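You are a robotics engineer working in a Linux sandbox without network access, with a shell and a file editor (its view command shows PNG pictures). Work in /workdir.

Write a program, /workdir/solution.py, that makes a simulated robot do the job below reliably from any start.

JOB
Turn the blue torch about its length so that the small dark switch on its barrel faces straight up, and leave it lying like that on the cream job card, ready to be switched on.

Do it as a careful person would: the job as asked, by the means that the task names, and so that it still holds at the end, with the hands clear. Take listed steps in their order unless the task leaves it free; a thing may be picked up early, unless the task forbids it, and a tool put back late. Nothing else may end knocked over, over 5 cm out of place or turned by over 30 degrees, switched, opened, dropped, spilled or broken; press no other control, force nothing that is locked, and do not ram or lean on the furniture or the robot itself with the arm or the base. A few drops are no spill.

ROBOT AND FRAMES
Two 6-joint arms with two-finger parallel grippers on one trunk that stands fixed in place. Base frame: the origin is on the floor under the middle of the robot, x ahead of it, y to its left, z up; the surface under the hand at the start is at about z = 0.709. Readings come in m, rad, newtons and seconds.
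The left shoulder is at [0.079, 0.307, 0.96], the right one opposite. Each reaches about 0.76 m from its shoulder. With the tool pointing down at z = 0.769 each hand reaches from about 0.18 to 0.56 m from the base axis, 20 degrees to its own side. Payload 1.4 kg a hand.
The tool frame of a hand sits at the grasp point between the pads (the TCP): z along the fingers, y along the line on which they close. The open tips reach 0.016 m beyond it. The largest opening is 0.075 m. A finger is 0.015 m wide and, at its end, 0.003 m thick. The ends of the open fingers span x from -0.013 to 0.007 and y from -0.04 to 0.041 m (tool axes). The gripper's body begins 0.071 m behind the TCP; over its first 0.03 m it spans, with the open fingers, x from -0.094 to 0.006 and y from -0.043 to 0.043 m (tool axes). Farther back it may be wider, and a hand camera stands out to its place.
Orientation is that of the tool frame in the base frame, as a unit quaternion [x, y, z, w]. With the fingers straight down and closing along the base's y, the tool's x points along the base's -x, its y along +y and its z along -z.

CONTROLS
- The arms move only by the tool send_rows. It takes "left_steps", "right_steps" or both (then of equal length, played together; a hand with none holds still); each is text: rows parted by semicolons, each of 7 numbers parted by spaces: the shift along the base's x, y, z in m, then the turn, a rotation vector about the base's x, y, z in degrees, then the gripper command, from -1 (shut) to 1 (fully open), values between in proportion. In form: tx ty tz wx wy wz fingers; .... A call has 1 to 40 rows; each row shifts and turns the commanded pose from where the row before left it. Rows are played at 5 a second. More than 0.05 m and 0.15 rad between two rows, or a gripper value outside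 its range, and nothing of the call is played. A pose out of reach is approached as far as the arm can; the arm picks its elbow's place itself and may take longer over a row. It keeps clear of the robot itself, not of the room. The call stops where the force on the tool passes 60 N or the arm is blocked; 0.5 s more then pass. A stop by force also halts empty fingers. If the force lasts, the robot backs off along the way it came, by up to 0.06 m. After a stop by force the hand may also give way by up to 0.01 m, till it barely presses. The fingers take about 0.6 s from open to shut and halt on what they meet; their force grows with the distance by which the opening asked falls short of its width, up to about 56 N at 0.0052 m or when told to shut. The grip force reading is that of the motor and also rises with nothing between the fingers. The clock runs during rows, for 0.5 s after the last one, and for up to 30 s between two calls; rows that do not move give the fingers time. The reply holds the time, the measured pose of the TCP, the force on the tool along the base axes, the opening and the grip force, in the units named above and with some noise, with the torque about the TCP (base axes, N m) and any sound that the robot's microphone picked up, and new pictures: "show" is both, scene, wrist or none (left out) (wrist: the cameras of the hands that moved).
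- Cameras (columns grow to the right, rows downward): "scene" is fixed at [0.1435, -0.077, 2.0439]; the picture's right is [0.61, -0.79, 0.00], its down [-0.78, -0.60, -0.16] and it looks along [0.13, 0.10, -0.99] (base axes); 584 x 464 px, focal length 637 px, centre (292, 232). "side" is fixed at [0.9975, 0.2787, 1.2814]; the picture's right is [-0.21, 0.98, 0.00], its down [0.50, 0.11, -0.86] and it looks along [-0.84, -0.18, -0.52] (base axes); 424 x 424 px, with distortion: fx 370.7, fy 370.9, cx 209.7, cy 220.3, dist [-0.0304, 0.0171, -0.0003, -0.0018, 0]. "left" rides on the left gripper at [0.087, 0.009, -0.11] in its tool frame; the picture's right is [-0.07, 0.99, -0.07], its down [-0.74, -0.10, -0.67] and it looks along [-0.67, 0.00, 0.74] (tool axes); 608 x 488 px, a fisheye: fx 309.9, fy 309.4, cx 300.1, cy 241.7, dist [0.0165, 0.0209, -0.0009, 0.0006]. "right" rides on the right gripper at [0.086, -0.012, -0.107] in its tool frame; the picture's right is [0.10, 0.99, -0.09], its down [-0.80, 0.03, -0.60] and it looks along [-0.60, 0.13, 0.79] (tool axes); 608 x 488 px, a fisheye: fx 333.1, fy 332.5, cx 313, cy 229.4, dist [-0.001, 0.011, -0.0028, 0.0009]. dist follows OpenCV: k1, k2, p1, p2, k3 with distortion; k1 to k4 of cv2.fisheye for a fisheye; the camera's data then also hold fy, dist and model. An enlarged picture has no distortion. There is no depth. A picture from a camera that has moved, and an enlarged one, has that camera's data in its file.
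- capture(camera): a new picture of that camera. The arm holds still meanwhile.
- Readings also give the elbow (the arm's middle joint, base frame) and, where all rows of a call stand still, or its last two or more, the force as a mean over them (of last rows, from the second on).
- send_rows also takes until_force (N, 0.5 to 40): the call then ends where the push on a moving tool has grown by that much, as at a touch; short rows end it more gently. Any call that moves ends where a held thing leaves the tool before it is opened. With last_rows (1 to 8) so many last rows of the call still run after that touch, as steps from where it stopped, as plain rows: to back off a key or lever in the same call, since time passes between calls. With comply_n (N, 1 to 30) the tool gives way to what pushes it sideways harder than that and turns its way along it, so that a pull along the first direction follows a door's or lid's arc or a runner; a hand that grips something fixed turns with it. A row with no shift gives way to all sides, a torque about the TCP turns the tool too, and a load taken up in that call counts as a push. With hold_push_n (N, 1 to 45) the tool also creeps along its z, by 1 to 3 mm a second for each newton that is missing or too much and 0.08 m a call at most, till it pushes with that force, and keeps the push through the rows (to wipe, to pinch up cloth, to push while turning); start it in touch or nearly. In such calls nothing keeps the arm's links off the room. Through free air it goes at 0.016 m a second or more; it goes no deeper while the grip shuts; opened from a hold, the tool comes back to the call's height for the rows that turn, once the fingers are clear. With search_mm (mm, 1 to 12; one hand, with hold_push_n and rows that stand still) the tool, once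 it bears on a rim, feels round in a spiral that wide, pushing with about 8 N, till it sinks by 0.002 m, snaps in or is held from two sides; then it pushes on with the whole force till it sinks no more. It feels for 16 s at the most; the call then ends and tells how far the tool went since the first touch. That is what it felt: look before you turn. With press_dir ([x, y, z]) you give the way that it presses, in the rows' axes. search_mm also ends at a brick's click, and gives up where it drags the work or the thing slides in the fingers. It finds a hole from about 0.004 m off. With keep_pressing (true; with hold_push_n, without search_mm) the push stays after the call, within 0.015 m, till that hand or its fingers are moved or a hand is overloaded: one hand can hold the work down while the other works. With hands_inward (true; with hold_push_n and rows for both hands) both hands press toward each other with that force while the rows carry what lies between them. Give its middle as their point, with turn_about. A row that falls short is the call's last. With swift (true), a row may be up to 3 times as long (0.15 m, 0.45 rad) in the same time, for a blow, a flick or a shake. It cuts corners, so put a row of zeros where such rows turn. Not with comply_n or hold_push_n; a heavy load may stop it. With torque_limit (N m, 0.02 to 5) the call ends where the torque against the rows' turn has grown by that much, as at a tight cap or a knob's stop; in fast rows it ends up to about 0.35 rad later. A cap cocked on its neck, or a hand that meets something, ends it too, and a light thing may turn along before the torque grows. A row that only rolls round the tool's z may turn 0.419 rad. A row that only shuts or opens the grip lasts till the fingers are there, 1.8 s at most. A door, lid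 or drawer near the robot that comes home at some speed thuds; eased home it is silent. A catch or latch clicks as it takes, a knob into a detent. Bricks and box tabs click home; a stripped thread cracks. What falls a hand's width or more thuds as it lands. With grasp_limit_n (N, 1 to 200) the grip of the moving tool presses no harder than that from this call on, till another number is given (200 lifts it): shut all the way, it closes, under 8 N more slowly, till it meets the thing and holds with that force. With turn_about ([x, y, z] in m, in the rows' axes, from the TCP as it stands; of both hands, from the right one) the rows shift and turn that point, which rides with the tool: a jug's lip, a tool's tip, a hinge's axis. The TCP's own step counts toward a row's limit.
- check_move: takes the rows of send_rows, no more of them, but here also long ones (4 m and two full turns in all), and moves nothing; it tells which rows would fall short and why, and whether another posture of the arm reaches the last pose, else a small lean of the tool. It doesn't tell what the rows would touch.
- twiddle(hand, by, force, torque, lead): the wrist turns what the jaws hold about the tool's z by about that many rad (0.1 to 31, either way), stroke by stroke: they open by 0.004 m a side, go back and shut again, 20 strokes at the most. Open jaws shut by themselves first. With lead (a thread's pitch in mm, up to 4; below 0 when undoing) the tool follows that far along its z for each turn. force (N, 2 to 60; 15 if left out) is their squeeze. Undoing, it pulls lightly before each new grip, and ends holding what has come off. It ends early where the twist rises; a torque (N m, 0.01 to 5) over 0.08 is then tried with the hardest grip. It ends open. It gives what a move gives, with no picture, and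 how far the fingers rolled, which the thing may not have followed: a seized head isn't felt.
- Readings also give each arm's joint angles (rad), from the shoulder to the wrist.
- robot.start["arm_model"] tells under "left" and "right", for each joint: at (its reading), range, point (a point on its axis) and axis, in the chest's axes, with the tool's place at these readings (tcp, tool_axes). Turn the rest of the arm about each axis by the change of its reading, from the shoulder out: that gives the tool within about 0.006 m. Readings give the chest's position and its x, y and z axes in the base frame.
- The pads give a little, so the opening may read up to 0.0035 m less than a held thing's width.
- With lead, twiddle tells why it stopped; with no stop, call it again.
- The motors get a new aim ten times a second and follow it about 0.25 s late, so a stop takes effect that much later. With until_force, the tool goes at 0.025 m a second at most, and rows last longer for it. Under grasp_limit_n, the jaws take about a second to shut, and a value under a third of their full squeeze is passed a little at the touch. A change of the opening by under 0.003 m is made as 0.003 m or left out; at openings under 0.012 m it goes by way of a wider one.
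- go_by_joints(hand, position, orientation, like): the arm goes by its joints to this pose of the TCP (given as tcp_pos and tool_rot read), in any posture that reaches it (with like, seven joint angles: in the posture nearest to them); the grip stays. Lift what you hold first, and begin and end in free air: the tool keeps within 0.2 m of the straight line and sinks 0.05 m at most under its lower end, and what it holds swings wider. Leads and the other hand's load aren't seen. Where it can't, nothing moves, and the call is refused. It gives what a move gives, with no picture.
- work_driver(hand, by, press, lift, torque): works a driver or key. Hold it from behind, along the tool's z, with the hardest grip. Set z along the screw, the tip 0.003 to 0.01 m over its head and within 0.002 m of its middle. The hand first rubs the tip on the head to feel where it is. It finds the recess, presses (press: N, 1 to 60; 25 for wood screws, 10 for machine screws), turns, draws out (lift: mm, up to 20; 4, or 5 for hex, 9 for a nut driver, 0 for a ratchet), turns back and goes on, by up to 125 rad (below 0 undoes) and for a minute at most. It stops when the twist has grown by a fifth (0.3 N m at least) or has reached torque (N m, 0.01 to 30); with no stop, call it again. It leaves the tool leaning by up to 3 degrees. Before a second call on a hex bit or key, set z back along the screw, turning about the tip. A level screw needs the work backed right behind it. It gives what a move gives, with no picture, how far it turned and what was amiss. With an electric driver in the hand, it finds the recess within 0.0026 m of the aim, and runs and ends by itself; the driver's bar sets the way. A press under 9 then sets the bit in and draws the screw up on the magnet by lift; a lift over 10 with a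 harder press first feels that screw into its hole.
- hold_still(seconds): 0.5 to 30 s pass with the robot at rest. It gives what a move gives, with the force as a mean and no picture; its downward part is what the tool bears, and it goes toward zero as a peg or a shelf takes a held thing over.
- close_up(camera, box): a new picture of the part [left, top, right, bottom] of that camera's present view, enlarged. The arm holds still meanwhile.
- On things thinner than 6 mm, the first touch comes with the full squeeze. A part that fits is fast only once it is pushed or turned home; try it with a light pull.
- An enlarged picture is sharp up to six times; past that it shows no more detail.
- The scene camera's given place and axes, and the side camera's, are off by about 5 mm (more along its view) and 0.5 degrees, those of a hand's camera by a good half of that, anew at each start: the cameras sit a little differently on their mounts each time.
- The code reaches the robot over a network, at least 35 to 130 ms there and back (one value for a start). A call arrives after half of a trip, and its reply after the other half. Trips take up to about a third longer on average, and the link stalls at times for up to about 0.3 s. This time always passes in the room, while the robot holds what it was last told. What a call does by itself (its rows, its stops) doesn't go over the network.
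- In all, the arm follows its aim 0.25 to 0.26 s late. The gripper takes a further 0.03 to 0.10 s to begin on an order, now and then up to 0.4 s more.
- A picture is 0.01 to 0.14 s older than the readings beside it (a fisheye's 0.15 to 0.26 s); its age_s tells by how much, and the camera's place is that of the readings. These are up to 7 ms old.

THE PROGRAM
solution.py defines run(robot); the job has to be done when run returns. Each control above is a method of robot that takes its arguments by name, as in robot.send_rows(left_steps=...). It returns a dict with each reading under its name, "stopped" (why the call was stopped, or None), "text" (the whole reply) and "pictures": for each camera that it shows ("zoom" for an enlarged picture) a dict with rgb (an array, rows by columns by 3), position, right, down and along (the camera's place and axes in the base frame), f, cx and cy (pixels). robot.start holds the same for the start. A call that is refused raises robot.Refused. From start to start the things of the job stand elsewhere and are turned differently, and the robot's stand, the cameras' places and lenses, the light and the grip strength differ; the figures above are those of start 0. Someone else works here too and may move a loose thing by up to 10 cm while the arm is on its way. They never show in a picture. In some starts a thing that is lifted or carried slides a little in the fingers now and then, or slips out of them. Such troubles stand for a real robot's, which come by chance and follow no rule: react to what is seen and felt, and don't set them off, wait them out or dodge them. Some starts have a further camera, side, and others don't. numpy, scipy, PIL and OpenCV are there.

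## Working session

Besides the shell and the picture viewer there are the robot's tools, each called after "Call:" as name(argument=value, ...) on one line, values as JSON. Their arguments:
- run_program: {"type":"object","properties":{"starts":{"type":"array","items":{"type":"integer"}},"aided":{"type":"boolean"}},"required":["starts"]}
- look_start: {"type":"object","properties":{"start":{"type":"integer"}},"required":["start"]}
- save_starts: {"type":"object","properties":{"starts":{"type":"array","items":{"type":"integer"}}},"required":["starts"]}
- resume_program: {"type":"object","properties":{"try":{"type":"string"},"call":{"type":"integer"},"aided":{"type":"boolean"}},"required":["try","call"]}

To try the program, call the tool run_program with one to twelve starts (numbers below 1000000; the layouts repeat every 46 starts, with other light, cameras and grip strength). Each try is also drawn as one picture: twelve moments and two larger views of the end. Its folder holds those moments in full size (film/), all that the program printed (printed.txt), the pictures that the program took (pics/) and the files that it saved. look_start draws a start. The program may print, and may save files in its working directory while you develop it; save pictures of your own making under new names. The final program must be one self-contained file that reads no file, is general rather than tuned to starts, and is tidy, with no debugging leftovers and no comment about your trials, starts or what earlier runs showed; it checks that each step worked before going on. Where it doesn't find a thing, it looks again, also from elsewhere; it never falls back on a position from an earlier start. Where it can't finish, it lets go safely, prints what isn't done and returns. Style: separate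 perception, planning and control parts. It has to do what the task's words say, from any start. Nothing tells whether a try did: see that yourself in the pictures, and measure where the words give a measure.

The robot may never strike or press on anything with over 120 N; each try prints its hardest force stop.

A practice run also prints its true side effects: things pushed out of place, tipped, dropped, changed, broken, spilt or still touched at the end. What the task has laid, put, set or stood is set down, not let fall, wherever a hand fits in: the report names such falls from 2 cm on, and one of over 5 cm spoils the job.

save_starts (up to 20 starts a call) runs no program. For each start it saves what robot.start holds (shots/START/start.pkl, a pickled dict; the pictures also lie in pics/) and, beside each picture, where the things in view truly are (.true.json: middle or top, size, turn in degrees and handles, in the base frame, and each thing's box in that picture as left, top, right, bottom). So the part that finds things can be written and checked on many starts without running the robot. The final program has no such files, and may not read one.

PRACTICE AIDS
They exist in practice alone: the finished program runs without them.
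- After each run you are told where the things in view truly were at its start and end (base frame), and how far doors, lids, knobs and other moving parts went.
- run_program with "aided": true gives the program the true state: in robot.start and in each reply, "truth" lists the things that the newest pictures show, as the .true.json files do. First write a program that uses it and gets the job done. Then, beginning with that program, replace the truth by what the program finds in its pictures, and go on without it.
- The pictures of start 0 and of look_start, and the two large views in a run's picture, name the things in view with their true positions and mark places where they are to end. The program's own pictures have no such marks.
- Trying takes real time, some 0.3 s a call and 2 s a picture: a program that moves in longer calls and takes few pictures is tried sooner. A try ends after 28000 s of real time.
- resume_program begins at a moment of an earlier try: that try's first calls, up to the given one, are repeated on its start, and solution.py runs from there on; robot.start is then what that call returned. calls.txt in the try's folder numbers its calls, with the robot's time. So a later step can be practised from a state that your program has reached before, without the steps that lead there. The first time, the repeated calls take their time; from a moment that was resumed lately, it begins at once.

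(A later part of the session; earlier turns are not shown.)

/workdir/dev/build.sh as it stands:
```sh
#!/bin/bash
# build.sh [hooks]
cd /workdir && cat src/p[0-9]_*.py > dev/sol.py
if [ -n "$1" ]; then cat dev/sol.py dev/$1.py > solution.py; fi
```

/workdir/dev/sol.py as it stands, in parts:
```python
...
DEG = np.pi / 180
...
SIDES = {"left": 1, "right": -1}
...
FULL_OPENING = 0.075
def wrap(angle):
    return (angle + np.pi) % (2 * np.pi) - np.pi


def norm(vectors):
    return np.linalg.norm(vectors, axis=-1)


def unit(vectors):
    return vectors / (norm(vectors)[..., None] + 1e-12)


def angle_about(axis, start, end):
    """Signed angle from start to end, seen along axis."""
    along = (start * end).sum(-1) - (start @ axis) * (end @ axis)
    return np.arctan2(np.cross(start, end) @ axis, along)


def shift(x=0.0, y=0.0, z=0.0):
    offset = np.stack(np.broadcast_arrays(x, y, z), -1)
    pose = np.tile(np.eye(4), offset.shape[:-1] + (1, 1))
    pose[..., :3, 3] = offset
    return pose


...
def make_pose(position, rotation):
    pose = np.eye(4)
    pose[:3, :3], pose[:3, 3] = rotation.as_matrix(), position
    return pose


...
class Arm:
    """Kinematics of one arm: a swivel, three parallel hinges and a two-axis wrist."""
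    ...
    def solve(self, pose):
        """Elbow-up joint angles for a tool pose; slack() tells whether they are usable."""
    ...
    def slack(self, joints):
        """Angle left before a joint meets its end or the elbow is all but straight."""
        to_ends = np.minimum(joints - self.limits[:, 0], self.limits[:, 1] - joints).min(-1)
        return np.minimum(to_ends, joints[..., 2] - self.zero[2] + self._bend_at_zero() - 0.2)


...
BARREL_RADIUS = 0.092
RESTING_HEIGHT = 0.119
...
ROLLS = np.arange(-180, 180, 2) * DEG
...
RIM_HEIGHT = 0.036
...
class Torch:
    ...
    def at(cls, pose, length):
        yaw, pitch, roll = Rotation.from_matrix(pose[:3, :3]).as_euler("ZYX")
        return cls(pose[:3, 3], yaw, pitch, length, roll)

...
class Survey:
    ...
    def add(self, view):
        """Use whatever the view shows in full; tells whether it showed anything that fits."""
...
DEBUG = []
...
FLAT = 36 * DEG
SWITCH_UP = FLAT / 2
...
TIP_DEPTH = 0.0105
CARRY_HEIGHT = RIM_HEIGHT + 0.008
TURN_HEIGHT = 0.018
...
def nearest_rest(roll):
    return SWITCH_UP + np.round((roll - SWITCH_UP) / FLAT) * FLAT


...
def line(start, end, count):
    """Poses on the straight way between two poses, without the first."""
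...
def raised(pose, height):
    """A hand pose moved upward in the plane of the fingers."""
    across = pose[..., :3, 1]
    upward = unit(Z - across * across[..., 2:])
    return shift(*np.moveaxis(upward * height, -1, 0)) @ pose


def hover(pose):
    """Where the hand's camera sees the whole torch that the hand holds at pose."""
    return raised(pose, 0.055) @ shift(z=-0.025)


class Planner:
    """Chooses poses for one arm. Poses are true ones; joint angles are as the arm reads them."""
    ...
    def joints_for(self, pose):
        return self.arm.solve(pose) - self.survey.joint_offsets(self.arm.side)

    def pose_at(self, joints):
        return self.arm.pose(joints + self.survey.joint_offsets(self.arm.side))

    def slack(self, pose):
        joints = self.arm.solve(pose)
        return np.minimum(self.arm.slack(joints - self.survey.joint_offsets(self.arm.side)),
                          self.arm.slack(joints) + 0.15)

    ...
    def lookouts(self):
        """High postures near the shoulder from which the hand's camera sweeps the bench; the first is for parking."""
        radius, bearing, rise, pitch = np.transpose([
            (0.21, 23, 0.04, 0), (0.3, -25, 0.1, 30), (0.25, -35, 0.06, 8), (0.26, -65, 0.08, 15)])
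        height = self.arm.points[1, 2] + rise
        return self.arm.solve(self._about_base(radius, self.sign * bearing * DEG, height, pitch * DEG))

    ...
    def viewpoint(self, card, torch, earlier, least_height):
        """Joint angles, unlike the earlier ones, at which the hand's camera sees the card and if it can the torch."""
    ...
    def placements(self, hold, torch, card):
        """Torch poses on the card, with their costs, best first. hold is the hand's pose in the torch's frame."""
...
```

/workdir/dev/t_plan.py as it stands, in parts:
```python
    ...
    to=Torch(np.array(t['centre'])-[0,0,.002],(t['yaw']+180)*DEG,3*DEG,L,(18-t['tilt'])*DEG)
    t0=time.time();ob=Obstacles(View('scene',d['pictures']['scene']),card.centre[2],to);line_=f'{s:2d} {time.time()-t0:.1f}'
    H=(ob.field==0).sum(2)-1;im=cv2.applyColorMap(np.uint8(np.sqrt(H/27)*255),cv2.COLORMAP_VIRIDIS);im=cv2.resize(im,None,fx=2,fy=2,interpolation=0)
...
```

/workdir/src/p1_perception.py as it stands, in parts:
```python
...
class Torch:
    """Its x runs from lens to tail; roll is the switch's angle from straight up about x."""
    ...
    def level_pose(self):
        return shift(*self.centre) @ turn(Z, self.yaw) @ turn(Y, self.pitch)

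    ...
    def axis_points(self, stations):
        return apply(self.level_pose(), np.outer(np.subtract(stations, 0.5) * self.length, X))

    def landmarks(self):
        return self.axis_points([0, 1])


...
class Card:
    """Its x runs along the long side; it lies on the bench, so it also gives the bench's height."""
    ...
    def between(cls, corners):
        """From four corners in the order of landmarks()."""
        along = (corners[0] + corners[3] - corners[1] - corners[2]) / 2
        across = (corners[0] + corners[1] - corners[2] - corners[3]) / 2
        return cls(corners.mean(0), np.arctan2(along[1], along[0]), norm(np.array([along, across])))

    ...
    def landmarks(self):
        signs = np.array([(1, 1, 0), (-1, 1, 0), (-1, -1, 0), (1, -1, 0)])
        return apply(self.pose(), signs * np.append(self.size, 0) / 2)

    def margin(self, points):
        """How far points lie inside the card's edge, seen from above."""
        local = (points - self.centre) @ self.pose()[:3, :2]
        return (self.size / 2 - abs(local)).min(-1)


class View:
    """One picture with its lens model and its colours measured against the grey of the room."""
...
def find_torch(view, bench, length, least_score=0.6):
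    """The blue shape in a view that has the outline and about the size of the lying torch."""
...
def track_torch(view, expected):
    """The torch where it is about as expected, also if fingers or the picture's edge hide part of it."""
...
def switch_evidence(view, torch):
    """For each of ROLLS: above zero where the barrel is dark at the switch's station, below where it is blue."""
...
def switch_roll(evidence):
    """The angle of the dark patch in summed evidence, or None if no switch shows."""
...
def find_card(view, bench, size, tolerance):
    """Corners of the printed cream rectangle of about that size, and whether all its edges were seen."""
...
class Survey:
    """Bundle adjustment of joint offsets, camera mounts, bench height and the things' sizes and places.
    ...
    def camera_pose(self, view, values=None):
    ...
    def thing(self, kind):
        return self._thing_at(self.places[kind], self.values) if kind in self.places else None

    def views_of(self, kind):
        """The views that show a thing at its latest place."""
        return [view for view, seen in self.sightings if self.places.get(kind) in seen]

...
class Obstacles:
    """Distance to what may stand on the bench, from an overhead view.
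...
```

View /workdir/dev/c.png

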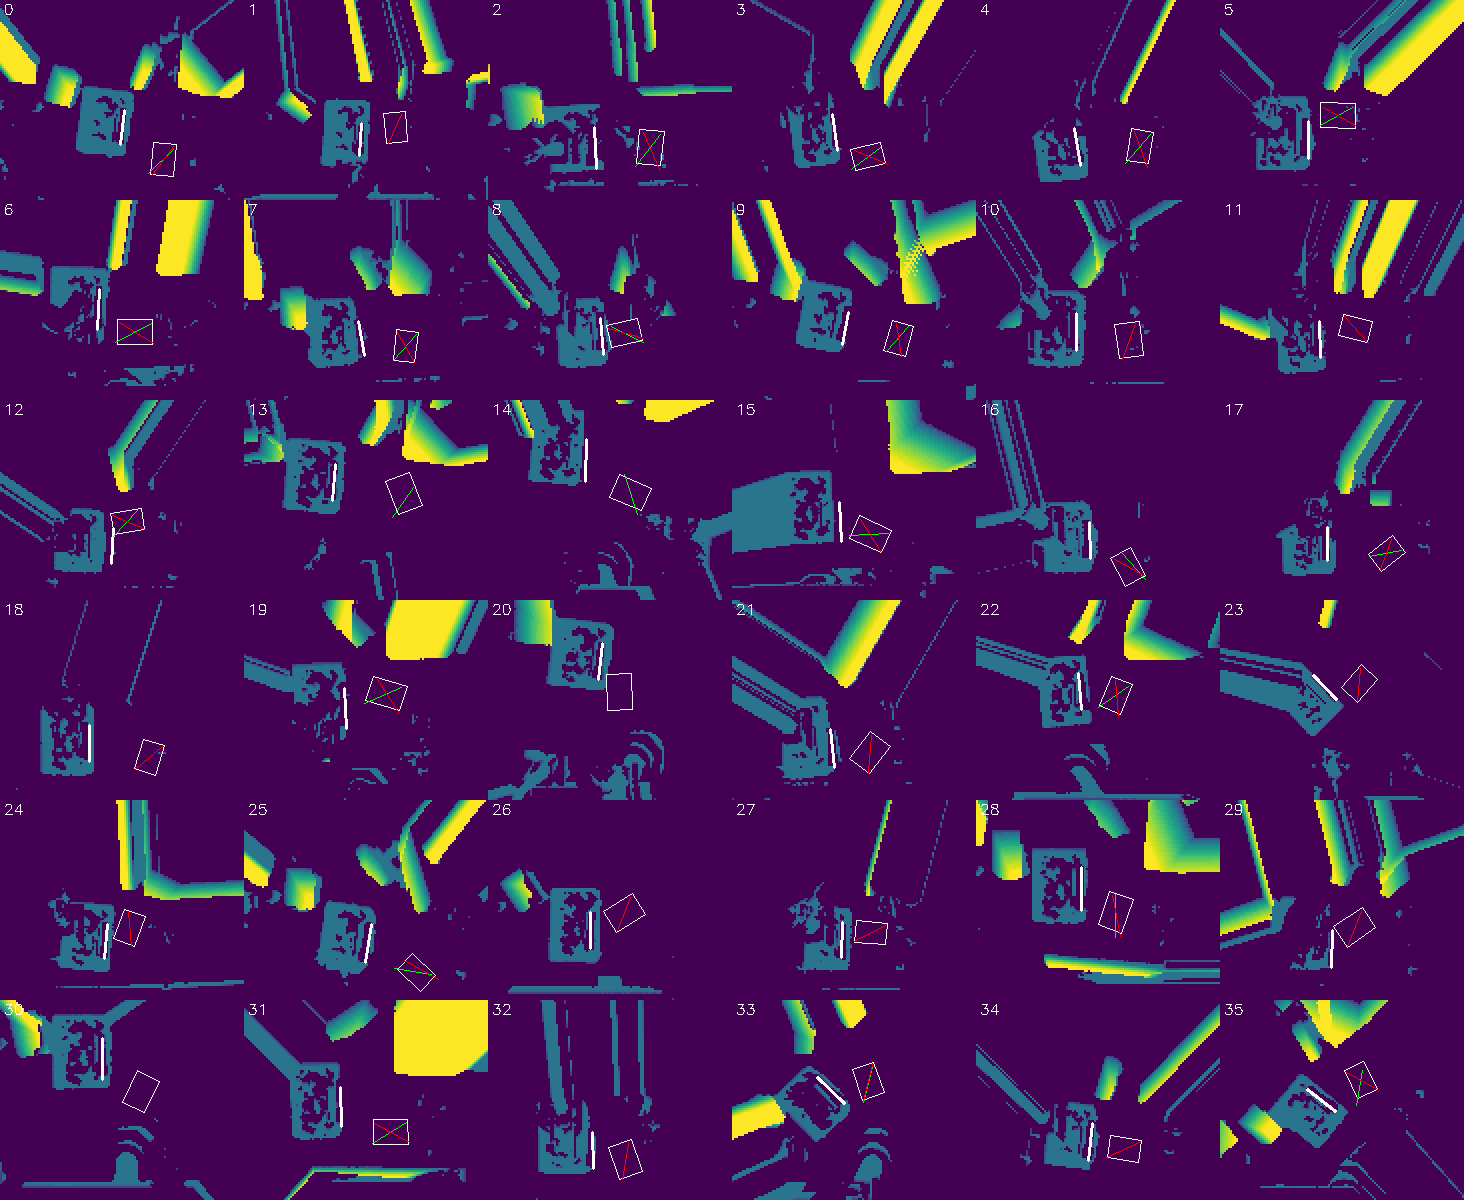

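```bash
cd /workdir && cat > src/p3_control.py <<'E'
# ======================================================================
# Control
# ======================================================================

GRIP_FORCE = 40
USUAL_FRICTION = np.array([0.15, 0.45, 0.35, 0.25, 0.3, 0.25]) * DEG


class Setback(Exception):
    """A step did not work; the job looks again and retries."""


class Hand:
    """Moves one arm. Its soft joints stop short of their aim, so each is aimed ahead by what it was seen to lag."""

    def __init__(self, robot, planner):
        self.robot, self.planner = robot, planner
        self.arm, self.side = planner.arm, planner.arm.side
        self.opening = FULL_OPENING
        self.friction = USUAL_FRICTION.copy()
        self.sag = np.zeros(6)
        self._read(robot.start)
        self.aim = self.arm.pose(self.joints)

    @property
    def pose(self):
        return self.planner.pose_at(self.joints)

    def _read(self, reply):
        rotation = Rotation.from_quat(reply[f"{self.side}_tool_rot"])
        self.joints = self.arm.solve(make_pose(reply[f"{self.side}_tcp_pos"], rotation))
        self.width = reply[f"{self.side}_grip_width"]

    def _rows(self, aims):
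        aims = np.array([self.aim, *aims])
        rotations = Rotation.from_matrix(aims[:, :3, :3])
        turns = (rotations[1:] * rotations[:-1].inv()).as_rotvec(degrees=True)
        fingers = np.full(len(turns), 2 * self.opening / FULL_OPENING - 1)
        rows = np.column_stack([np.diff(aims[:, :3, 3], axis=0), turns, fingers])
        return {f"{self.side}_steps": "; ".join(" ".join(f"{value:.6f}" for value in row) for row in rows)}

    def _send(self, aims, **options):
        for first in range(0, len(aims), 40):
            batch = aims[first:first + 40]
            reply = self.robot.send_rows(**self._rows(batch), **options)
            self._read(reply)
            self.aim = batch[-1]
            if reply["stopped"] or "out of reach" in reply["text"]:
                self.aim = self.arm.pose(self.joints)
                raise Setback(f"the {self.side} arm stopped: {reply['stopped'] or 'out of reach'}")

    def can_reach(self, poses):
        reply = self.robot.check_move(**self._rows(self.arm.pose(self.planner.joints_for(np.array(poses)))))
        return f"{self.side} hand would fall short" not in reply

    def _follow(self, waypoints, stride, learn=True):
        """Go through joint waypoints in rows of at most stride metres."""
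        path = [self.joints]
        for waypoint in waypoints:
            count = 1
            while True:
                steps = np.linspace(path[-1], waypoint, count + 1)
                poses = self.arm.pose(steps)
                turns = Rotation.from_matrix(poses[1:, :3, :3] @ np.swapaxes(poses[:-1, :3, :3], 1, 2))
                if norm(np.diff(poses[:, :3, 3], axis=0)).max() <= stride and turns.magnitude().max() < 0.1:
                    break
                count += 1
            path.extend(steps[1:])
        path = np.array(path)
        heading = np.clip(np.diff(path, axis=0) * (len(path) - 1) / (0.08 * DEG), -1, 1)
        aims = self.arm.pose(path[1:] + self.sag + self.friction * heading)
        self._send([*line(self.aim, aims[0], 2), *aims[1:], aims[-1]])
        if learn:
            moved = (self.joints - path[0]) * heading[-1] > 0.1 * DEG
            self.sag += np.clip(path[-1] - self.joints, -2 * DEG, 2 * DEG) * np.where(moved, 1, 0.7)

    def travel(self, joints):
        self._follow([joints], 0.035)

    def glide(self, poses, stride=0.015, learn=True):
        poses = np.reshape(poses, (-1, 4, 4))
        if self.planner.slack(poses).min() < -0.05:
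            raise Setback(f"the {self.side} arm can't follow its path")
        self._follow(self.planner.joints_for(poses), stride, learn)

    def settle(self, pose, tolerance):
        for _ in range(5):
            self.glide(pose)
            if norm(self.pose[:3, 3] - pose[:3, 3]) < tolerance:
                return

    def sink(self, pose, direction):
        """Creep to a pose along a direction; gives the distance left where something holds the hand up."""
        def left():
            return (pose[:3, 3] - self.pose[:3, 3]) @ direction

        asked = left()
        while asked > 0.0005 and left() - asked < 0.006:
            asked = max(asked - 0.005, 0)
            self.glide(shift(*(-asked * direction)) @ pose, learn=False)
        return left()

    def open_to(self, opening):
        self.opening = opening
        self._send([self.aim] * 2)

    def shut(self):
        self.opening = 0.0
        self._send([self.aim] * 4, grasp_limit_n=GRIP_FORCE)


E
cat > src/p4_job.py <<'E'
# ======================================================================
# The job
# ======================================================================

SURVEY_VIEWS = 6
MOST_ROUNDS = 16
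ROLL_TOLERANCE = 10 * DEG


class Job:
    def __init__(self, robot):
        self.robot = robot
        arms = {side: Arm(robot.start, side) for side in SIDES}
        self.survey = Survey(arms, min(arm.tool[2, 3] for arm in arms.values()) - 0.22)
        self.hands = {side: Hand(robot, Planner(arm, self.survey)) for side, arm in arms.items()}
        self.fixed_cameras = [camera for camera in robot.start["pictures"] if camera not in SIDES]
        self.calibrated = set()
        self.hand = self.torch = self.card = None
        self.switch_seen = False

    # ---- looking

    def view(self, camera, reply=None):
        picture = (reply or self.robot.capture(camera=camera))["pictures"][camera]
        view = View(camera, picture, self.hands[camera].joints if camera in SIDES else None)
        view.pose = self.survey.camera_pose(view)
        return view

    def park(self):
        for hand in self.hands.values():
            if abs(hand.joints - hand.planner.lookouts()[0]).max() > 0.1:
                hand.travel(hand.planner.lookouts()[0])

    def look_around(self):
        """Views from the fixed cameras, then from one lookout after another."""
        self.park()
        yield from map(self.view, self.fixed_cameras)
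        for hand in sorted(self.hands.values(), key=lambda hand: hand.side not in self.calibrated):
            for lookout in hand.planner.lookouts():
                hand.travel(lookout)
                yield from map(self.view, [hand.side, "scene"])
            self.park()

    def first_look(self):
        """Find card, torch and obstacles well enough to choose an arm."""
        for side in SIDES:
            self.survey.add(self.view(side, self.robot.start))
        for count, view in enumerate(self.look_around(), 1):
            self.survey.add(view)
            if count == 1:
                self.overview = view
            cameras = {view.camera for view in self.survey.views_of("card")}
            if count >= len(self.fixed_cameras) and len(cameras) >= 2 and self.survey.thing("torch"):
                break
        if not (self.survey.thing("card") and self.survey.thing("torch")):
            raise Setback("torch and card were not both found")
        self.adopt_survey()
        self.park()

    def calibrate(self, hand):
        """Learn where this hand truly is from views of the card in several postures."""
        earlier, good = [hand.joints], 0
        while good < SURVEY_VIEWS and len(earlier) <= 2 * SURVEY_VIEWS:
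            card, torch = self.survey.thing("card"), self.survey.thing("torch")
            earlier.append(hand.planner.viewpoint(card, torch, earlier, 0.11 if good else 0.16))
            hand.travel(earlier[-1])
            view = self.view(hand.side)
            self.survey.add(view)
            if view in self.survey.views_of("card"):
                good += 1
            else:
                self.survey.add(self.view("scene"))
        if good < SURVEY_VIEWS / 2:
            raise Setback(f"the {hand.side} hand's camera did not see the card")
        self.calibrated.add(hand.side)
        self.adopt_survey()

    def adopt_survey(self):
        self.card = self.survey.thing("card")
        self.note_torch(self.survey.thing("torch"), self.survey.views_of("torch"))
        self.overview.pose = self.survey.camera_pose(self.overview)
        obstacles = Obstacles(self.overview, self.survey.bench, self.torch)
        for hand in self.hands.values():
            hand.planner.obstacles = obstacles

    def note_torch(self, torch, views):
        """Take a new torch pose. A switch that doesn't show is where it was reckoned to be, or else underneath."""
        evidence = sum(switch_evidence(view, torch) for view in views)
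        roll = switch_roll(evidence)
        self.switch_seen = roll is not None
        if roll is None:
            roll = self.torch.roll if self.torch else nearest_rest(np.angle(evidence @ np.exp(1j * ROLLS)))
            if np.interp(wrap(roll), ROLLS, evidence) < -0.3:
                roll = SWITCH_UP + np.copysign(4 * FLAT, wrap(roll - SWITCH_UP))
        self.torch = replace(torch, roll=wrap(roll))

    def spot_torch(self, view):
        torch = track_torch(view, self.torch) if view.camera in self.calibrated else None
        torch = torch or find_torch(view, self.survey.bench, self.survey.length)
        if torch:
            eye = view.pose[:3, 3]
            lowest = self.survey.bench + RESTING_HEIGHT * torch.length
            height = np.clip(torch.centre[2], lowest - 0.003, lowest + RIM_HEIGHT)
            centre = eye + (torch.centre - eye) * (height - eye[2]) / (torch.centre[2] - eye[2])
            self.note_torch(torch, [view])
            self.torch = replace(self.torch, centre=centre)
        return torch is not None

    def spot_card(self, view):
        corners, whole = find_card(view, self.survey.bench, self.card.size, 0.08)
        if corners is None or norm(corners.mean(0) - self.card.centre) > 0.25:
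            return False
        if whole or self.card.margin(corners).min() < -0.012:
            self.card = replace(Card.between(corners), size=self.card.size)
        return True

    def find_again(self):
        torch_seen = card_seen = False
        for view in self.look_around():
            torch_seen = torch_seen or self.spot_torch(view)
            card_seen = card_seen or self.spot_card(view)
            if torch_seen and card_seen:
                return self.park()
        raise Setback(f"the {'card' if torch_seen else 'torch'} is not to be seen")

    def shortcoming(self):
        if self.card.margin(self.torch.axis_points([0.3, 0.6])).min() < 0.005:
            return "the torch is not lying on the card"
        if not self.switch_seen or abs(self.torch.roll - SWITCH_UP) > ROLL_TOLERANCE:
            return "the switch is not facing up"
        return None

    # ---- handling

    def choose_hand(self):
        def cost(hand):
            return hand.planner.grasps(self.torch, self.card)[0][0] + 2 * (hand.side not in self.calibrated)

        while True:
            hand = min(self.hands.values(), key=cost)
            if hand is not self.hand:
                self.park()
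                self.hand = hand
            if hand.side in self.calibrated:
                return
            self.calibrate(hand)

    def choose_grasp(self):
        costs, grasps = self.hand.planner.grasps(self.torch, self.card)
        for grasp in grasps[np.isfinite(costs)]:
            pose = self.torch.level_pose() @ grasp
            if self.hand.can_reach([hover(pose), pose]):
                return grasp
        raise Setback("no grasp on the torch is within reach")

    def pick(self):
        hand = self.hand
        for _ in range(4):
            grasp, expected = self.choose_grasp(), self.torch
            hand.travel(hand.planner.joints_for(hover(expected.level_pose() @ grasp)))
            if not self.spot_torch(self.view(hand.side)):
                raise Setback("the torch is no longer where it was")
            if norm(self.torch.landmarks() - expected.landmarks()).max() < 0.012:
                if abs(wrap(self.torch.roll - expected.roll)) < FLAT / 2:
                    break
        barrel = 2 * BARREL_RADIUS * self.torch.length
        hand.open_to(barrel + 0.003)
        rise = TIP_DEPTH + barrel / 2 + 0.006
        hand.settle(raised(self.torch.level_pose() @ grasp, rise), 0.002)
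        expected = self.torch
        if not self.spot_torch(self.view(hand.side)) or norm(self.torch.centre - expected.centre) > 0.008:
            raise Setback("the torch is not under the fingers")
        pose = self.torch.level_pose() @ grasp
        hand.settle(raised(pose, rise - 0.006), 0.0008)
        left = hand.sink(pose, unit(pose[:3, 3] - raised(pose, 1)[:3, 3]))
        if left > 0.005:
            raise Setback("the fingers did not get down round the barrel")
        hand.shut()
        self.check_grip()
        return np.linalg.solve(self.torch.pose(), hand.pose)

    def check_grip(self):
        if not 0.14 < self.hand.width / self.torch.length < 0.21:
            raise Setback("the torch is not in the fingers")

    def watch_load(self, hold):
        """See how the torch sits in the fingers and whether the card is still in its place."""
        self.torch = Torch.at(self.hand.pose @ np.linalg.inv(hold), self.torch.length)
        self.check_grip()
        view = self.view(self.hand.side)
        torch = track_torch(view, self.torch)
        if torch:
            self.note_torch(torch, [view])
        if not self.spot_card(view):
            any(self.spot_card(self.view(camera)) for camera in self.fixed_cameras)
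        return np.linalg.solve(self.torch.pose(), self.hand.pose)

    def choose_place(self, hold, height):
        costs, places = self.hand.planner.placements(hold, self.torch, self.card)
        for place in places[np.isfinite(costs)][:40]:
            way = line(self.torch.pose(), shift(z=height) @ place, 8) @ hold
            if self.hand.planner.slack(way).min() > 0 and self.hand.can_reach([*way, place @ hold]):
                return place, way
        raise Setback("no place on the card is within reach")

    def place(self, hold):
        hand = self.hand
        on_card = self.card.margin(self.torch.centre) > 0.02
        height = TURN_HEIGHT if on_card else CARRY_HEIGHT
        level = self.survey.bench + RESTING_HEIGHT * self.torch.length + height
        hand.settle(shift(z=max(level - self.torch.centre[2], 0.01)) @ hand.pose, 0.003)
        hold = self.watch_load(hold)
        for _ in range(3):
            place, way = self.choose_place(hold, height)
            card, carried = self.card, hold
            hand.glide(way)
            hold = self.watch_load(hold)
            if norm(self.card.centre - card.centre) < 0.008 and abs(hold - carried)[:3, :3].max() < 0.1:
                break
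        hand.settle(shift(z=0.008) @ place @ hold, 0.002)
        self.check_grip()
        hand.sink(shift(z=-0.02) @ place @ hold, -Z)
        self.torch = Torch.at(place, self.torch.length)
        self.let_go()
        view = self.view(hand.side)
        self.spot_card(view)
        if not self.spot_torch(view):
            raise Setback("the torch did not stay where it was put")

    def let_go(self):
        hand = self.hand
        if hand.opening == 0:
            hand.open_to(min(hand.width + 0.008, FULL_OPENING))
        pose = hand.pose
        hand.glide([raised(pose, 0.03), hover(pose)])
        hand.open_to(FULL_OPENING)

    def do(self):
        """Gives None when the job is seen to be done, else what is missing."""
        self.first_look()
        problem = None
        for _ in range(MOST_ROUNDS):
            try:
                if problem:
                    self.find_again()
                problem = None
                self.choose_hand()
                self.place(self.pick())
                if not self.shortcoming():
                    self.find_again()
                    if not self.shortcoming():
                        return None
            except Setback as setback:
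                problem = str(setback)
                print(f"Retrying: {problem}.")
                self.let_go()
        return self.shortcoming() or problem


def run(robot):
    problem = Job(robot).do()
    print(f"Not done: {problem}." if problem else "The torch lies on the card with its switch up.")
E
cat > dev/hooks.py <<'E'


# ---- practice logging (not part of the program)
import pickle as _pk, traceback as _tb, time as _time, sys as _sys
np.set_printoptions(precision=4, suppress=True, linewidth=200)
_run = run
_S = dict(truth={}, clock=0, views=[], moves=[], job=None, reply=None)
_OPT = dict()
def _mm(v): return str(np.round(np.asarray(v) * 1e3, 1))
def _dg(v): return str(np.round(np.asarray(v) / DEG, 1))
def _note(r):
    for t in r.get('truth', []): _S['truth'][t['name']] = t
    _S['clock'] = r.get('clock', _S['clock'])
class _Robot:
    def __init__(s, robot):
        s.r = robot; s.start = dict(robot.start); s.Refused = robot.Refused; _note(s.start)
        if _OPT.get('noside'): s.start['pictures'] = {k: v for k, v in s.start['pictures'].items() if k != 'side'}
    def __getattr__(s, n):
        def f(**kw):
            r = getattr(s.r, n)(**kw); _note(r)
            if n == 'send_rows': _S['reply'] = r
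            ex = [l for l in r['text'].split('\n') if not l.startswith(('left_', 'right_', 'chest', 'clock')) and 'joints allow' not in l]
            if n != 'capture' and (r['stopped'] or ex) and (n != 'check_move' or len(r) > 4): print('   !', n, r['stopped'], str(ex)[:220])
            return r
        return f
def _wrap(cls, name, after):
    old = getattr(cls, name)
    def new(s, *a, **k):
        out = old(s, *a, **k); after(s, out, *a, **k); return out
    setattr(cls, name, new)
def _terr(t):
    T = _S['truth'].get('torch'); s = f"{np.round(t.centre, 3)} yaw {t.yaw / DEG:.1f} pitch {t.pitch / DEG:.1f} roll {t.roll / DEG:.1f}"
    if T: s += f" | err {_mm(t.centre - T['centre'])} {wrap(t.yaw - (T['yaw'] + 180) * DEG) / DEG:.1f} tilt {T['tilt']}"
    return s
def _v(s, out, camera, picture, joints=None):
    s.n = len(_S['views']); j = _S['job']
    _S['views'].append(dict(camera=camera, picture=picture, joints=joints, truth=dict(_S['truth']), view=s, by=_sys._getframe(3).f_code.co_name,
                            torch=j.torch and vars(j.torch), card=j.card and vars(j.card), bench=j.survey.bench, width=j.hands[camera].width if camera in SIDES else 0))
_wrap(View, '__init__', _v)
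_wrap(Job, '__init__', lambda s, o, r: _S.update(job=s))
_wrap(Job, 'note_torch', lambda s, o, t, v: print(f"[{_S['clock']:.0f}] v{v[-1].n if v else ''} {v[-1].camera if v else ''} torch", _terr(s.torch), '' if s.switch_seen else 'unseen', f'sc {DEBUG[-1][1]:.2f}' if DEBUG else ''))
def _c(s, o, v):
    T = _S['truth'].get('job card'); print(f"      v{v.n} {v.camera} card {o}", np.round(s.card.centre, 3), _dg(s.card.yaw), f"| err {_mm(s.card.centre - T['centre'])}" if T else '')
_wrap(Job, 'spot_card', _c)
def _a(s, o):
    T = _S['truth']; V = s.survey.values
    print('survey bench %.4f L %.4f' % (s.survey.bench, s.survey.length), s.card.size, *([f"| err card {_mm(s.card.centre - T['job card']['centre'])} size {_mm(s.card.size - T['job card']['size'][:2])} L {s.survey.length / T['torch']['size'][0]:.3f}"] if 'job card' in T else []))
    for h in s.calibrated: print('  ', h, _dg(V[h]), _mm(V['mount', h][:3]), _dg(V['mount', h][3:]))
_wrap(Job, 'adopt_survey', _a)
_wrap(Job, 'choose_grasp', lambda s, g: print(f"grasp {s.hand.side} pitch {np.arcsin(g[0, 2]) / DEG:.0f} lean {angle_about(X, Z, -g[:3, 2]) / DEG:.0f} flip {g[0, 0] > 0} x {g[0, 3] / s.torch.length + .5:.2f}"))
def _f(s): return f"F {_S['reply'][s.side + '_ft_force']} w {s.width:.4f}"
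_wrap(Hand, 'settle', lambda s, o, p, *a, **k: print('      settle', _mm(s.pose[:3, 3] - p[:3, 3]), _f(s)))
_wrap(Hand, 'sink', lambda s, o, p, *a, **k: print('      sink', _mm(s.pose[:3, 3] - p[:3, 3]), _f(s), _S['truth'].get('torch', {}).get('foot_top_z', '')))
_wrap(Hand, 'shut', lambda s, o: print('      shut %.3f L' % (s.width / _S['job'].torch.length), _f(s)))
_send = Hand._send
def _logsend(s, aims, **k):
    m = dict(side=s.side, q0=s.joints, aim0=s.arm.solve(s.aim), aims=s.arm.solve(np.array(aims)), opening=s.opening, by=[_sys._getframe(i).f_code.co_name for i in (1, 2, 3)])
    try: _send(s, aims, **k)
    finally: _S['moves'].append(dict(m, q1=s.joints, width=s.width, F=_S['reply'][s.side + '_ft_force'], clock=_S['clock'], pose=s.pose, torch=_S['truth'].get('torch')))
Hand._send = _logsend
def run(robot):
    t0 = _time.process_time()
    try: _run(_Robot(robot))
    except BaseException: _tb.print_exc(file=_sys.stdout)
    for v in _S['views']: v['pose'] = v.pop('view').pose
    j = _S['job']
    _pk.dump(dict(start=robot.start, views=_S['views'], moves=_S['moves'], values={k: v for k, v in j.survey.values.items() if not isinstance(k, View)}), open('log.pkl', 'wb'))
    print('clock', _S['clock'], 'cpu %.0f' % (_time.process_time() - t0), 'views', len(_S['views']), 'moves', len(_S['moves']))
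    print(' ' * 2500)
MOST_ROUNDS = min(MOST_ROUNDS, _OPT.get('rounds', 6))
E
cd dev && ./build.sh hooks && python -c "import sol"
```

```text
(no output)
```

Call:
run_program(starts=[0,3,21], aided=true)

```text
start 0: the program ran to its end; ended at 88 s after 57 calls; force stops 0; side effects: none; picture: runs/008_start0/film.png
truly, at the start (base frame, m): torch middle [0.427, -0.002, 0.733], turned 173.0 degrees; job card middle [0.282, -0.188, 0.709], turned -5.0 degrees; steel shaft stand middle [0.513, 0.395, 0.728], turned 152.0 degrees; shaft blank middle [0.59, -0.33, 0.881], turned 171.0 degrees; felt wiping pad middle [0.543, 0.643, 0.72]; shaft blank middle [0.591, -0.364, 0.875], turned -16.0 degrees; shaft blank middle [0.598, -0.373, 0.881], turned -13.0 degrees; shaft blank middle [0.602, -0.371, 0.889], turned -8.0 degrees; shaft blank middle [0.591, -0.395, 0.875], turned -16.0 degrees; shaft blank middle [0.61, -0.361, 0.885], turned -6.0 degrees; red parts bin middle [0.6, 0.267, 0.735], turned 164.0 degrees; comparator plunger middle [0.694, 0.469, 0.781], slid to -0.0 (shut 0.0, open 0.012); shaft blank middle [0.632, -0.331, 0.887], turned 177.0 degrees; shaft blank middle [0.605, -0.4, 0.882], turned -14.0 degrees; shaft blank middle [0.621, -0.373, 0.881], turned -10.0 degrees; driving dog middle [0.388, -0.472, 0.715], turned -170.0 degrees
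truly, at the end (base frame, m): torch middle [0.278, -0.183, 0.73], turned 142.0 degrees; job card middle [0.281, -0.187, 0.709], turned -5.0 degrees; driving dog middle [0.388, -0.472, 0.715], turned -170.0 degrees; shaft blank middle [0.59, -0.33, 0.881], turned 171.0 degrees; shaft blank middle [0.591, -0.364, 0.875], turned -16.0 degrees; shaft blank middle [0.591, -0.395, 0.875], turned -16.0 degrees; shaft blank middle [0.598, -0.373, 0.881], turned -13.0 degrees; shaft blank middle [0.602, -0.371, 0.889], turned -8.0 degrees; shaft blank middle [0.605, -0.4, 0.882], turned -14.0 degrees; shaft blank middle [0.61, -0.361, 0.885], turned -6.0 degrees; steel shaft stand middle [0.513, 0.395, 0.728], turned 152.0 degrees; shaft blank middle [0.621, -0.373, 0.881], turned -10.0 degrees; shaft blank middle [0.419, -0.6, 0.713], turned -180.0 degrees; shaft blank middle [0.632, -0.331, 0.887], turned 177.0 degrees; shaft blank middle [0.635, -0.365, 0.878], turned -16.0 degrees; shaft blank middle [0.637, -0.386, 0.881], turned -11.0 degrees
truly, parts that move: comparator plunger slides from 0 (shut) to 12 (open) mm: -0 at the start, -0 to -0 on the way, -0 at the end; dog thumb screw turns from 0 (shut) to 810 (open) degrees: 0 at the start, 0 to 0 on the way, 0 at the end; yellow gauge case lid turns from 0 (shut) to 110 (open) degrees: -0 at the start, -0 to -0 on the way, -0 at the end; dog screw stem slides from 0 (shut) to 3 (open) mm: 0 at the start, 0 to 0 on the way, 0 at the end

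start 3: the program ran to its end; ended at 78 s after 53 calls; force stops 0; side effects: none; picture: runs/008_start3/film.png
truly, at the start (base frame, m): torch middle [0.403, 0.086, 0.747], turned -172.0 degrees; job card middle [0.296, -0.065, 0.695], turned -77.0 degrees; dark green tray middle [0.409, 0.186, 0.71], turned -172.0 degrees; shaft blank middle [0.397, 0.134, 0.703], turned -82.0 degrees; shaft blank middle [0.524, -0.231, 0.858], turned 179.0 degrees; shaft blank middle [0.535, -0.217, 0.864], turned 177.0 degrees; shaft blank middle [0.54, -0.251, 0.858], turned -10.0 degrees; shaft blank middle [0.558, -0.245, 0.869], turned 0.0 degrees; shaft blank middle [0.577, -0.214, 0.871], turned -177.0 degrees; red parts bin middle [0.478, 0.4, 0.72], turned -163.0 degrees; shaft blank middle [0.625, -0.19, 0.864], turned 88.0 degrees; driving dog middle [0.425, -0.315, 0.7], turned 165.0 degrees; shaft blank middle [0.62, -0.252, 0.859], turned -10.0 degrees; dog thumb screw middle [0.46, -0.324, 0.7], turned to 0.0 degrees (shut 0.0, open 810.0); shaft blank middle [0.62, -0.284, 0.858], turned -13.0 degrees; shaft blank middle [0.63, -0.278, 0.865], turned -16.0 degrees
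truly, at the end (base frame, m): torch middle [0.296, -0.074, 0.717], turned -113.0 degrees; job card middle [0.296, -0.065, 0.695], turned -77.0 degrees; shaft blank middle [0.524, -0.231, 0.858], turned 179.0 degrees; shaft blank middle [0.54, -0.251, 0.858], turned -10.0 degrees; shaft blank middle [0.535, -0.217, 0.864], turned 177.0 degrees; driving dog middle [0.425, -0.315, 0.7], turned 165.0 degrees; shaft blank middle [0.558, -0.245, 0.869], turned 0.0 degrees; shaft blank middle [0.417, -0.483, 0.699], turned -176.0 degrees; steel shaft stand middle [0.438, 0.503, 0.714], turned -178.0 degrees; red parts bin middle [0.478, 0.4, 0.72], turned -163.0 degrees; dog thumb screw middle [0.46, -0.324, 0.7], turned to 0.0 degrees (shut 0.0, open 810.0); shaft blank middle [0.577, -0.214, 0.871], turned -177.0 degrees; dark green tray middle [0.409, 0.186, 0.71], turned -172.0 degrees; shaft blank middle [0.62, -0.284, 0.858], turned -13.0 degrees; infeed lever middle [0.277, -0.768, 0.891], turned to 0.0 degrees (shut 0.0, open 50.0); shaft blank middle [0.625, -0.301, 0.858], turned -11.0 degrees
truly, parts that move: dog thumb screw turns from 0 (shut) to 810 (open) degrees: 0 at the start, 0 to 0 on the way, 0 at the end; yellow gauge case lid turns from 0 (shut) to 110 (open) degrees: -0 at the start, -0 to -0 on the way, -0 at the end; dog screw stem slides from 0 (shut) to 3 (open) mm: -0 at the start, -0 to -0 on the way, -0 at the end; feed handwheel turns from -720 (shut) to 720 (open) degrees: 0 at the start, 0 to 0 on the way, 0 at the end; infeed lever turns from 0 (shut) to 50 (open) degrees: 0 at the start, 0 to 0 on the way, 0 at the end

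start 21: the program ran to its end; ended at 83 s after 52 calls; force stops 0; side effects: none; picture: runs/008_start21/film.png
truly, at the start (base frame, m): torch middle [0.333, 0.095, 0.801], turned -174.0 degrees; job card middle [0.314, -0.073, 0.778], turned 143.0 degrees; shaft blank middle [0.361, 0.173, 0.786], turned -85.0 degrees; dark green tray middle [0.377, 0.231, 0.793], turned -175.0 degrees; shaft blank middle [0.589, -0.257, 0.976], turned 6.0 degrees; shaft blank middle [0.595, -0.245, 0.972], turned 8.0 degrees; shaft blank middle [0.61, -0.207, 0.975], turned -169.0 degrees; shaft blank middle [0.609, -0.255, 0.967], turned 4.0 degrees; shaft blank middle [0.622, -0.242, 0.964], turned -2.0 degrees; shaft blank middle [0.63, -0.264, 0.967], turned 3.0 degrees; driving dog middle [0.478, -0.363, 0.784], turned 153.0 degrees; shaft blank middle [0.639, -0.281, 0.968], turned -4.0 degrees; shaft blank middle [0.664, -0.242, 0.962], turned -2.0 degrees; dog thumb screw middle [0.514, -0.381, 0.784], turned to 0.0 degrees (shut 0.0, open 810.0); shaft blank middle [0.651, -0.286, 0.961], turned -5.0 degrees; shaft blank middle [0.669, -0.278, 0.961], turned -5.0 degrees
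truly, at the end (base frame, m): torch middle [0.308, -0.072, 0.801], turned 175.0 degrees; job card middle [0.314, -0.075, 0.778], turned 143.0 degrees; dark green tray middle [0.377, 0.231, 0.793], turned -175.0 degrees; red parts bin middle [0.472, 0.441, 0.806], turned -173.0 degrees; driving dog middle [0.478, -0.363, 0.784], turned 153.0 degrees; shaft blank middle [0.361, 0.173, 0.786], turned -85.0 degrees; dog thumb screw middle [0.514, -0.381, 0.784], turned to 0.0 degrees (shut 0.0, open 810.0); shaft blank middle [0.48, -0.523, 0.782], turned -170.0 degrees; shaft blank middle [0.589, -0.257, 0.976], turned 6.0 degrees; shaft blank middle [0.595, -0.245, 0.972], turned 8.0 degrees; shaft blank middle [0.609, -0.255, 0.967], turned 4.0 degrees; shaft blank middle [0.622, -0.242, 0.964], turned -2.0 degrees; shaft blank middle [0.63, -0.264, 0.967], turned 3.0 degrees; shaft blank middle [0.61, -0.207, 0.975], turned -169.0 degrees; shaft blank middle [0.639, -0.281, 0.968], turned -4.0 degrees; shaft blank middle [0.651, -0.286, 0.961], turned -5.0 degrees
truly, parts that move: dog thumb screw turns from 0 (shut) to 810 (open) degrees: 0 at the start, 0 to 0 on the way, 0 at the end; feed handwheel turns from -720 (shut) to 720 (open) degrees: 0 at the start, 0 to 0 on the way, 0 at the end; yellow gauge case lid turns from 0 (shut) to 110 (open) degrees: -0 at the start, -0 to -0 on the way, -0 at the end
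```

```bash
cd /workdir && for s in 0 3 21; do grep -v '^ *$' runs/008_start$s/printed.txt | cut -c1-170 | sed "s/'//g"; done
```

```text
  add right [card, torch] set() 0.8
  add scene [card, torch] {card, torch} 1.3
  add side [card, torch] {card, torch} 1.6
[5] v3 side torch [ 0.425 -0.002  0.727] yaw -6.9 pitch 2.9 roll 20.8 | err [-2.3 -0.5 -6.4] 0.1 tilt 0  
survey bench 0.7026 L 0.1558 [0.1444 0.1029] | err card [-2.5 -2.5 -6.4] size [1.4 1.9] L 0.999
  add right [card] {card} 3.1
  add right [card, torch] {card, torch} 4.6
  add right [card, torch] {card, torch} 9.3
  add right [card] {card} 3.0
  add right [card] {card} 2.3
  add right [card] {card} 1.3
[38] v6 right torch [ 0.417 -0.003  0.728] yaw -7.1 pitch 3.0 roll 20.3 | err [-10.1  -1.   -4.9] -0.1 tilt 0  
survey bench 0.7053 L 0.1550 [0.1438 0.1023] | err card [-10.3  -1.7  -3.7] size [0.8 1.3] L 0.994
   right [ 0.4 -0.3  0.9  1.5  2.1 -1.6] [ 0.9  0.1 -2.1] [-0.  -0.2 -0.2]
   ! check_move None [every row is in reach]
grasp right pitch -2 lean 0 flip False x 0.46
[44] v10 right torch [ 0.418 -0.004  0.731] yaw -7.3 pitch 4.6 roll 20.6 | err [-9.  -2.  -2.2] -0.3 tilt 0  sc 0.97
      settle [0.6 0.3 1.6] F [0.4, 1.4, -0.6] w 0.0317
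[51] v11 right torch [ 0.418 -0.004  0.731] yaw -7.2 pitch 4.5 roll 20.1 | err [-8.7 -2.2 -1.6] -0.2 tilt 0  sc 0.95
      settle [-0.1  0.4  0.7] F [-5.8, -3.8, 1.8] w 0.0317
      sink [ 2.1 -0.1  1.4] F [-0.3, 0.9, 2.1] w 0.0317 [0.713, 0.754]
      shut 0.177 L F [4.6, 2.6, 3.3] w 0.0275
      settle [ 0.6 -0.3  2.3] F [-1.8, -2.6, -2.9] w 0.0275
[67] v12 right torch [ 0.419 -0.004  0.768] yaw -7.2 pitch 3.9 roll 20.8 | err [-8.8 -2.4 -2. ] 0.8 tilt 0  sc 0.97
      v12 right card False [ 0.272 -0.19   0.705] 174.6 | err [-10.3  -1.7  -3.7]
      v13 scene card False [ 0.272 -0.19   0.705] 174.6 | err [-10.3  -1.7  -3.7]
      v14 side card False [ 0.272 -0.19   0.705] 174.6 | err [-10.3  -1.7  -3.7]
   ! check_move None [every row is in reach]
[73] v15 right torch [ 0.268 -0.187  0.767] yaw -37.6 pitch 1.6 roll 20.1 | err [-11.5  -4.5  -5.7] 0.4 tilt 2  sc 0.89
      v15 right card False [ 0.272 -0.19   0.705] 174.6 | err [-10.3  -1.7  -3.7]
      v16 scene card False [ 0.272 -0.19   0.705] 174.6 | err [-10.3  -1.7  -3.7]
      v17 side card True [ 0.272 -0.19   0.705] 174.6 | err [-10.3  -1.7  -3.7]
      settle [1.7 0.2 0.4] F [-0.7, -1.2, -0.3] w 0.0275
      sink [-1.   0.5 19.9] F [-4.7, -0.8, 8.6] w 0.0275 [0.709, 0.752]
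      v18 right card True [ 0.266 -0.191  0.705] 174.8 | err [-14.7  -3.6  -3.7]
[85] v18 right torch [ 0.264 -0.185  0.722] yaw -37.3 pitch 2.1 roll 21.3 | err [-14.4  -2.4  -7.8] 0.7 tilt 0  sc 1.00
[88] v19 scene torch [ 0.271 -0.186  0.693] yaw -37.3 pitch 1.9 roll 23.4 | err [ -7.   -3.4 -37.1] 0.7 tilt 0  sc 1.00
      v19 scene card True [ 0.271 -0.189  0.705] 174.7 | err [-10.4  -2.2  -3.7]
The torch lies on the card with its switch up.
clock 87.9 cpu 7 views 20 moves 37
  add left [torch] set() 0.1
  add right [card, torch] {torch} 2.8
  add scene [card, torch] {card, torch} 2.1
  add side [card, torch] {card, torch} 1.3
[6] v3 side torch [0.401 0.085 0.743] yaw 8.2 pitch 2.9 roll 20.9 | err [-2.4 -0.7 -4.4] 0.2 tilt 0  
survey bench 0.6941 L 0.1654 [0.1407 0.0999] | err card [-1.5 -1.3 -0.9] size [-0.3 -0.1] L 0.984
  add right [card] {card} 1.4
  add right [card, torch] {card, torch} 2.5
  add right [card] {card} 0.8
  add right [card] {card} 6.9
  add right [card] {card} 4.0
  add right [card, torch] {card, torch} 3.1
[33] v9 right torch [0.397 0.087 0.745] yaw 8.0 pitch 3.0 roll 19.9 | err [-5.6  1.2 -1.5] -0.0 tilt 0  
survey bench 0.6974 L 0.1643 [0.1401 0.0994] | err card [-5.   1.7  2.4] size [-0.9 -0.6] L 0.978
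   right [ 0.2  0.1  0.4  0.4  0.  -0.3] [-1.2  2.5  1.2] [ 0.  -0.2 -0.1]
   ! check_move None [every row is in reach]
grasp right pitch 18 lean 0 flip False x 0.45
[38] v10 right torch [0.398 0.091 0.748] yaw 8.3 pitch 3.7 roll 20.3 | err [-5.   5.5  1.1] 0.3 tilt 0  sc 0.99
      settle [1.3 1.1 0.6] F [0.8, 2.0, 1.5] w 0.0333
[41] v11 right torch [0.4   0.091 0.748] yaw 8.0 pitch 3.5 roll 20.2 | err [-3.4  4.8  0.6] 0.0 tilt 0  sc 0.96
      settle [-2.7 -2.9 -5. ] F [3.3, 4.4, -0.6] w 0.0333
      sink [1.3 1.2 4.1] F [-2.6, -3.2, 1.5] w 0.0333 [0.724, 0.769]
      shut 0.178 L F [-4.4, -5.4, 1.8] w 0.0292
      settle [-1.2 -1.1 -0.4] F [4.5, 5.9, -2.3] w 0.0292
[58] v12 right torch [0.397 0.091 0.76 ] yaw 8.1 pitch 4.0 roll 24.8 | err [-4.7  5.   0.8] 0.1 tilt 1  sc 0.79
      v12 right card False [ 0.291 -0.063  0.697] -77.3 | err [-5.   1.7  2.4]
      v13 scene card True [ 0.291 -0.063  0.697] -77.2 | err [-5.   1.7  2.4]
   ! check_move None [every row is in reach]
[62] v14 right torch [ 0.291 -0.067  0.765] yaw 68.0 pitch 2.6 roll 12.9 | err [-5.   2.8 -1.3] -0.0 tilt 7  sc 0.97
      v14 right card False [ 0.291 -0.063  0.697] -77.2 | err [-5.   1.7  2.4]
      v15 scene card True [ 0.291 -0.063  0.697] -77.2 | err [-5.   1.7  2.4]
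      settle [ 0.8  0.6 -0.5] F [-3.7, -1.8, 0.3] w 0.0292
      sink [ 0.2 -0.8 18.7] F [-2.3, -2.6, 7.4] w 0.0290 [0.694, 0.741]
      v16 right card True [ 0.291 -0.061  0.697] -77.5 | err [-4.7  4.1  2.4]
[74] v16 right torch [ 0.291 -0.07   0.716] yaw 67.6 pitch 2.5 roll 20.5 | err [-4.6  4.  -1.5] 0.6 tilt 0  sc 0.89
[78] v17 scene torch [ 0.292 -0.072  0.714] yaw 67.9 pitch 3.2 roll 23.5 | err [-3.9  1.6 -2.9] 0.9 tilt 0  sc 0.89
      v17 scene card True [ 0.291 -0.063  0.697] -77.2 | err [-5.   1.7  2.4]
The torch lies on the card with its switch up.
clock 78.4 cpu 7 views 18 moves 35
  add left [card, torch] set() 0.7
  add right [card, torch] {card, torch} 2.3
  add scene [card, torch] {card, torch} 0.9
[6] v2 scene torch [0.332 0.094 0.802] yaw 6.3 pitch 3.1 roll 21.3 | err [-1.3 -0.8  1.5] 0.3 tilt 0  
survey bench 0.7829 L 0.1693 [0.1564 0.111 ] | err card [-0.9 -0.4  4.9] size [-0.6 -1. ] L 0.978
  add left [card] {card} 0.9
  add left [card] {card} 2.5
  add left [card] {card} 1.7
  add left [card] {card} 2.3
  add left [card, torch] {card, torch} 2.7
  add left [card, torch] {card, torch} 4.1
[37] v9 left torch [0.334 0.095 0.799] yaw 6.2 pitch 3.1 roll 20.3 | err [ 1.2 -0.1 -1.9] 0.2 tilt 0  
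survey bench 0.7796 L 0.1710 [0.158  0.1123] | err card [ 1.4 -1.6  1.6] size [1.  0.3] L 0.988
   left [-0.3  0.3 -0.4  0.4  0.6  2.1] [-0.8  1.4  0.6] [-0.1 -0.1 -0. ]
   ! check_move None [every row is in reach]
grasp left pitch 14 lean 0 flip False x 0.45
[40] v10 left torch [0.334 0.095 0.799] yaw 6.3 pitch 3.4 roll 20.9 | err [ 1.2  0.5 -2.4] 0.3 tilt 0  sc 1.00
      settle [-1.4  0.2  0.2] F [-0.5, -0.5, 1.5] w 0.0350
[44] v11 left torch [0.335 0.095 0.798] yaw 6.2 pitch 3.6 roll 20.5 | err [ 1.7 -0.2 -2.5] 0.2 tilt 0  sc 1.00
      settle [-0.1 -0.2 -0.4] F [-1.4, 0.1, 0.4] w 0.0350
      sink [ 2.2 -1.6  0.8] F [-4.2, 2.5, 1.8] w 0.0349 [0.778, 0.824]
      shut 0.178 L F [-0.2, 0.1, 1.6] w 0.0305
      settle [ 1.6 -0.8  1.2] F [1.9, -2.1, -3.0] w 0.0305
[57] v12 left torch [0.336 0.092 0.845] yaw 5.8 pitch 3.4 roll 21.8 | err [ 1.2 -0.3 -1.6] 0.8 tilt 0  sc 0.89
      v12 left card True [ 0.315 -0.075  0.78 ] 143.2 | err [ 1.4 -1.6  1.6]
   ! check_move None [every row is in reach]
[62] v13 left torch [ 0.309 -0.072  0.843] yaw -4.1 pitch 3.0 roll 17.9 | err [ 0.8 -3.5  0.4] -0.1 tilt 3  sc 0.91
      v13 left card False [ 0.315 -0.075  0.78 ] 143.2 | err [ 1.4 -1.6  1.6]
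      v14 scene card False [ 0.315 -0.075  0.78 ] 143.2 | err [ 1.4 -1.6  1.6]
      v15 side card True [ 0.311 -0.07   0.78 ] 145.2 | err [-3.5  3.3  1.6]
      settle [ 0.9 -0.1 -0.5] F [1.2, -1.6, 0.0] w 0.0305
      sink [-0.1 -1.9 21.7] F [0.0, -0.7, 3.8] w 0.0305 [0.777, 0.827]
      v16 left card True [ 0.317 -0.08   0.78 ] 143.0 | err [ 3.2 -4.6  1.6]
[78] v16 left torch [ 0.31  -0.076  0.801] yaw -4.3 pitch 3.1 roll 21.6 | err [ 1.7 -3.9  0.2] 0.7 tilt 0  sc 0.91
[83] v17 scene torch [ 0.312 -0.073  0.79 ] yaw -4.1 pitch 1.2 roll 20.4 | err [  3.6  -1.4 -11.1] 0.9 tilt 0  sc 0.91
      v17 scene card True [ 0.316 -0.076  0.78 ] 143.1 | err [ 1.7 -1.1  1.6]
The torch lies on the card with its switch up.
clock 82.9 cpu 6 views 18 moves 34
```

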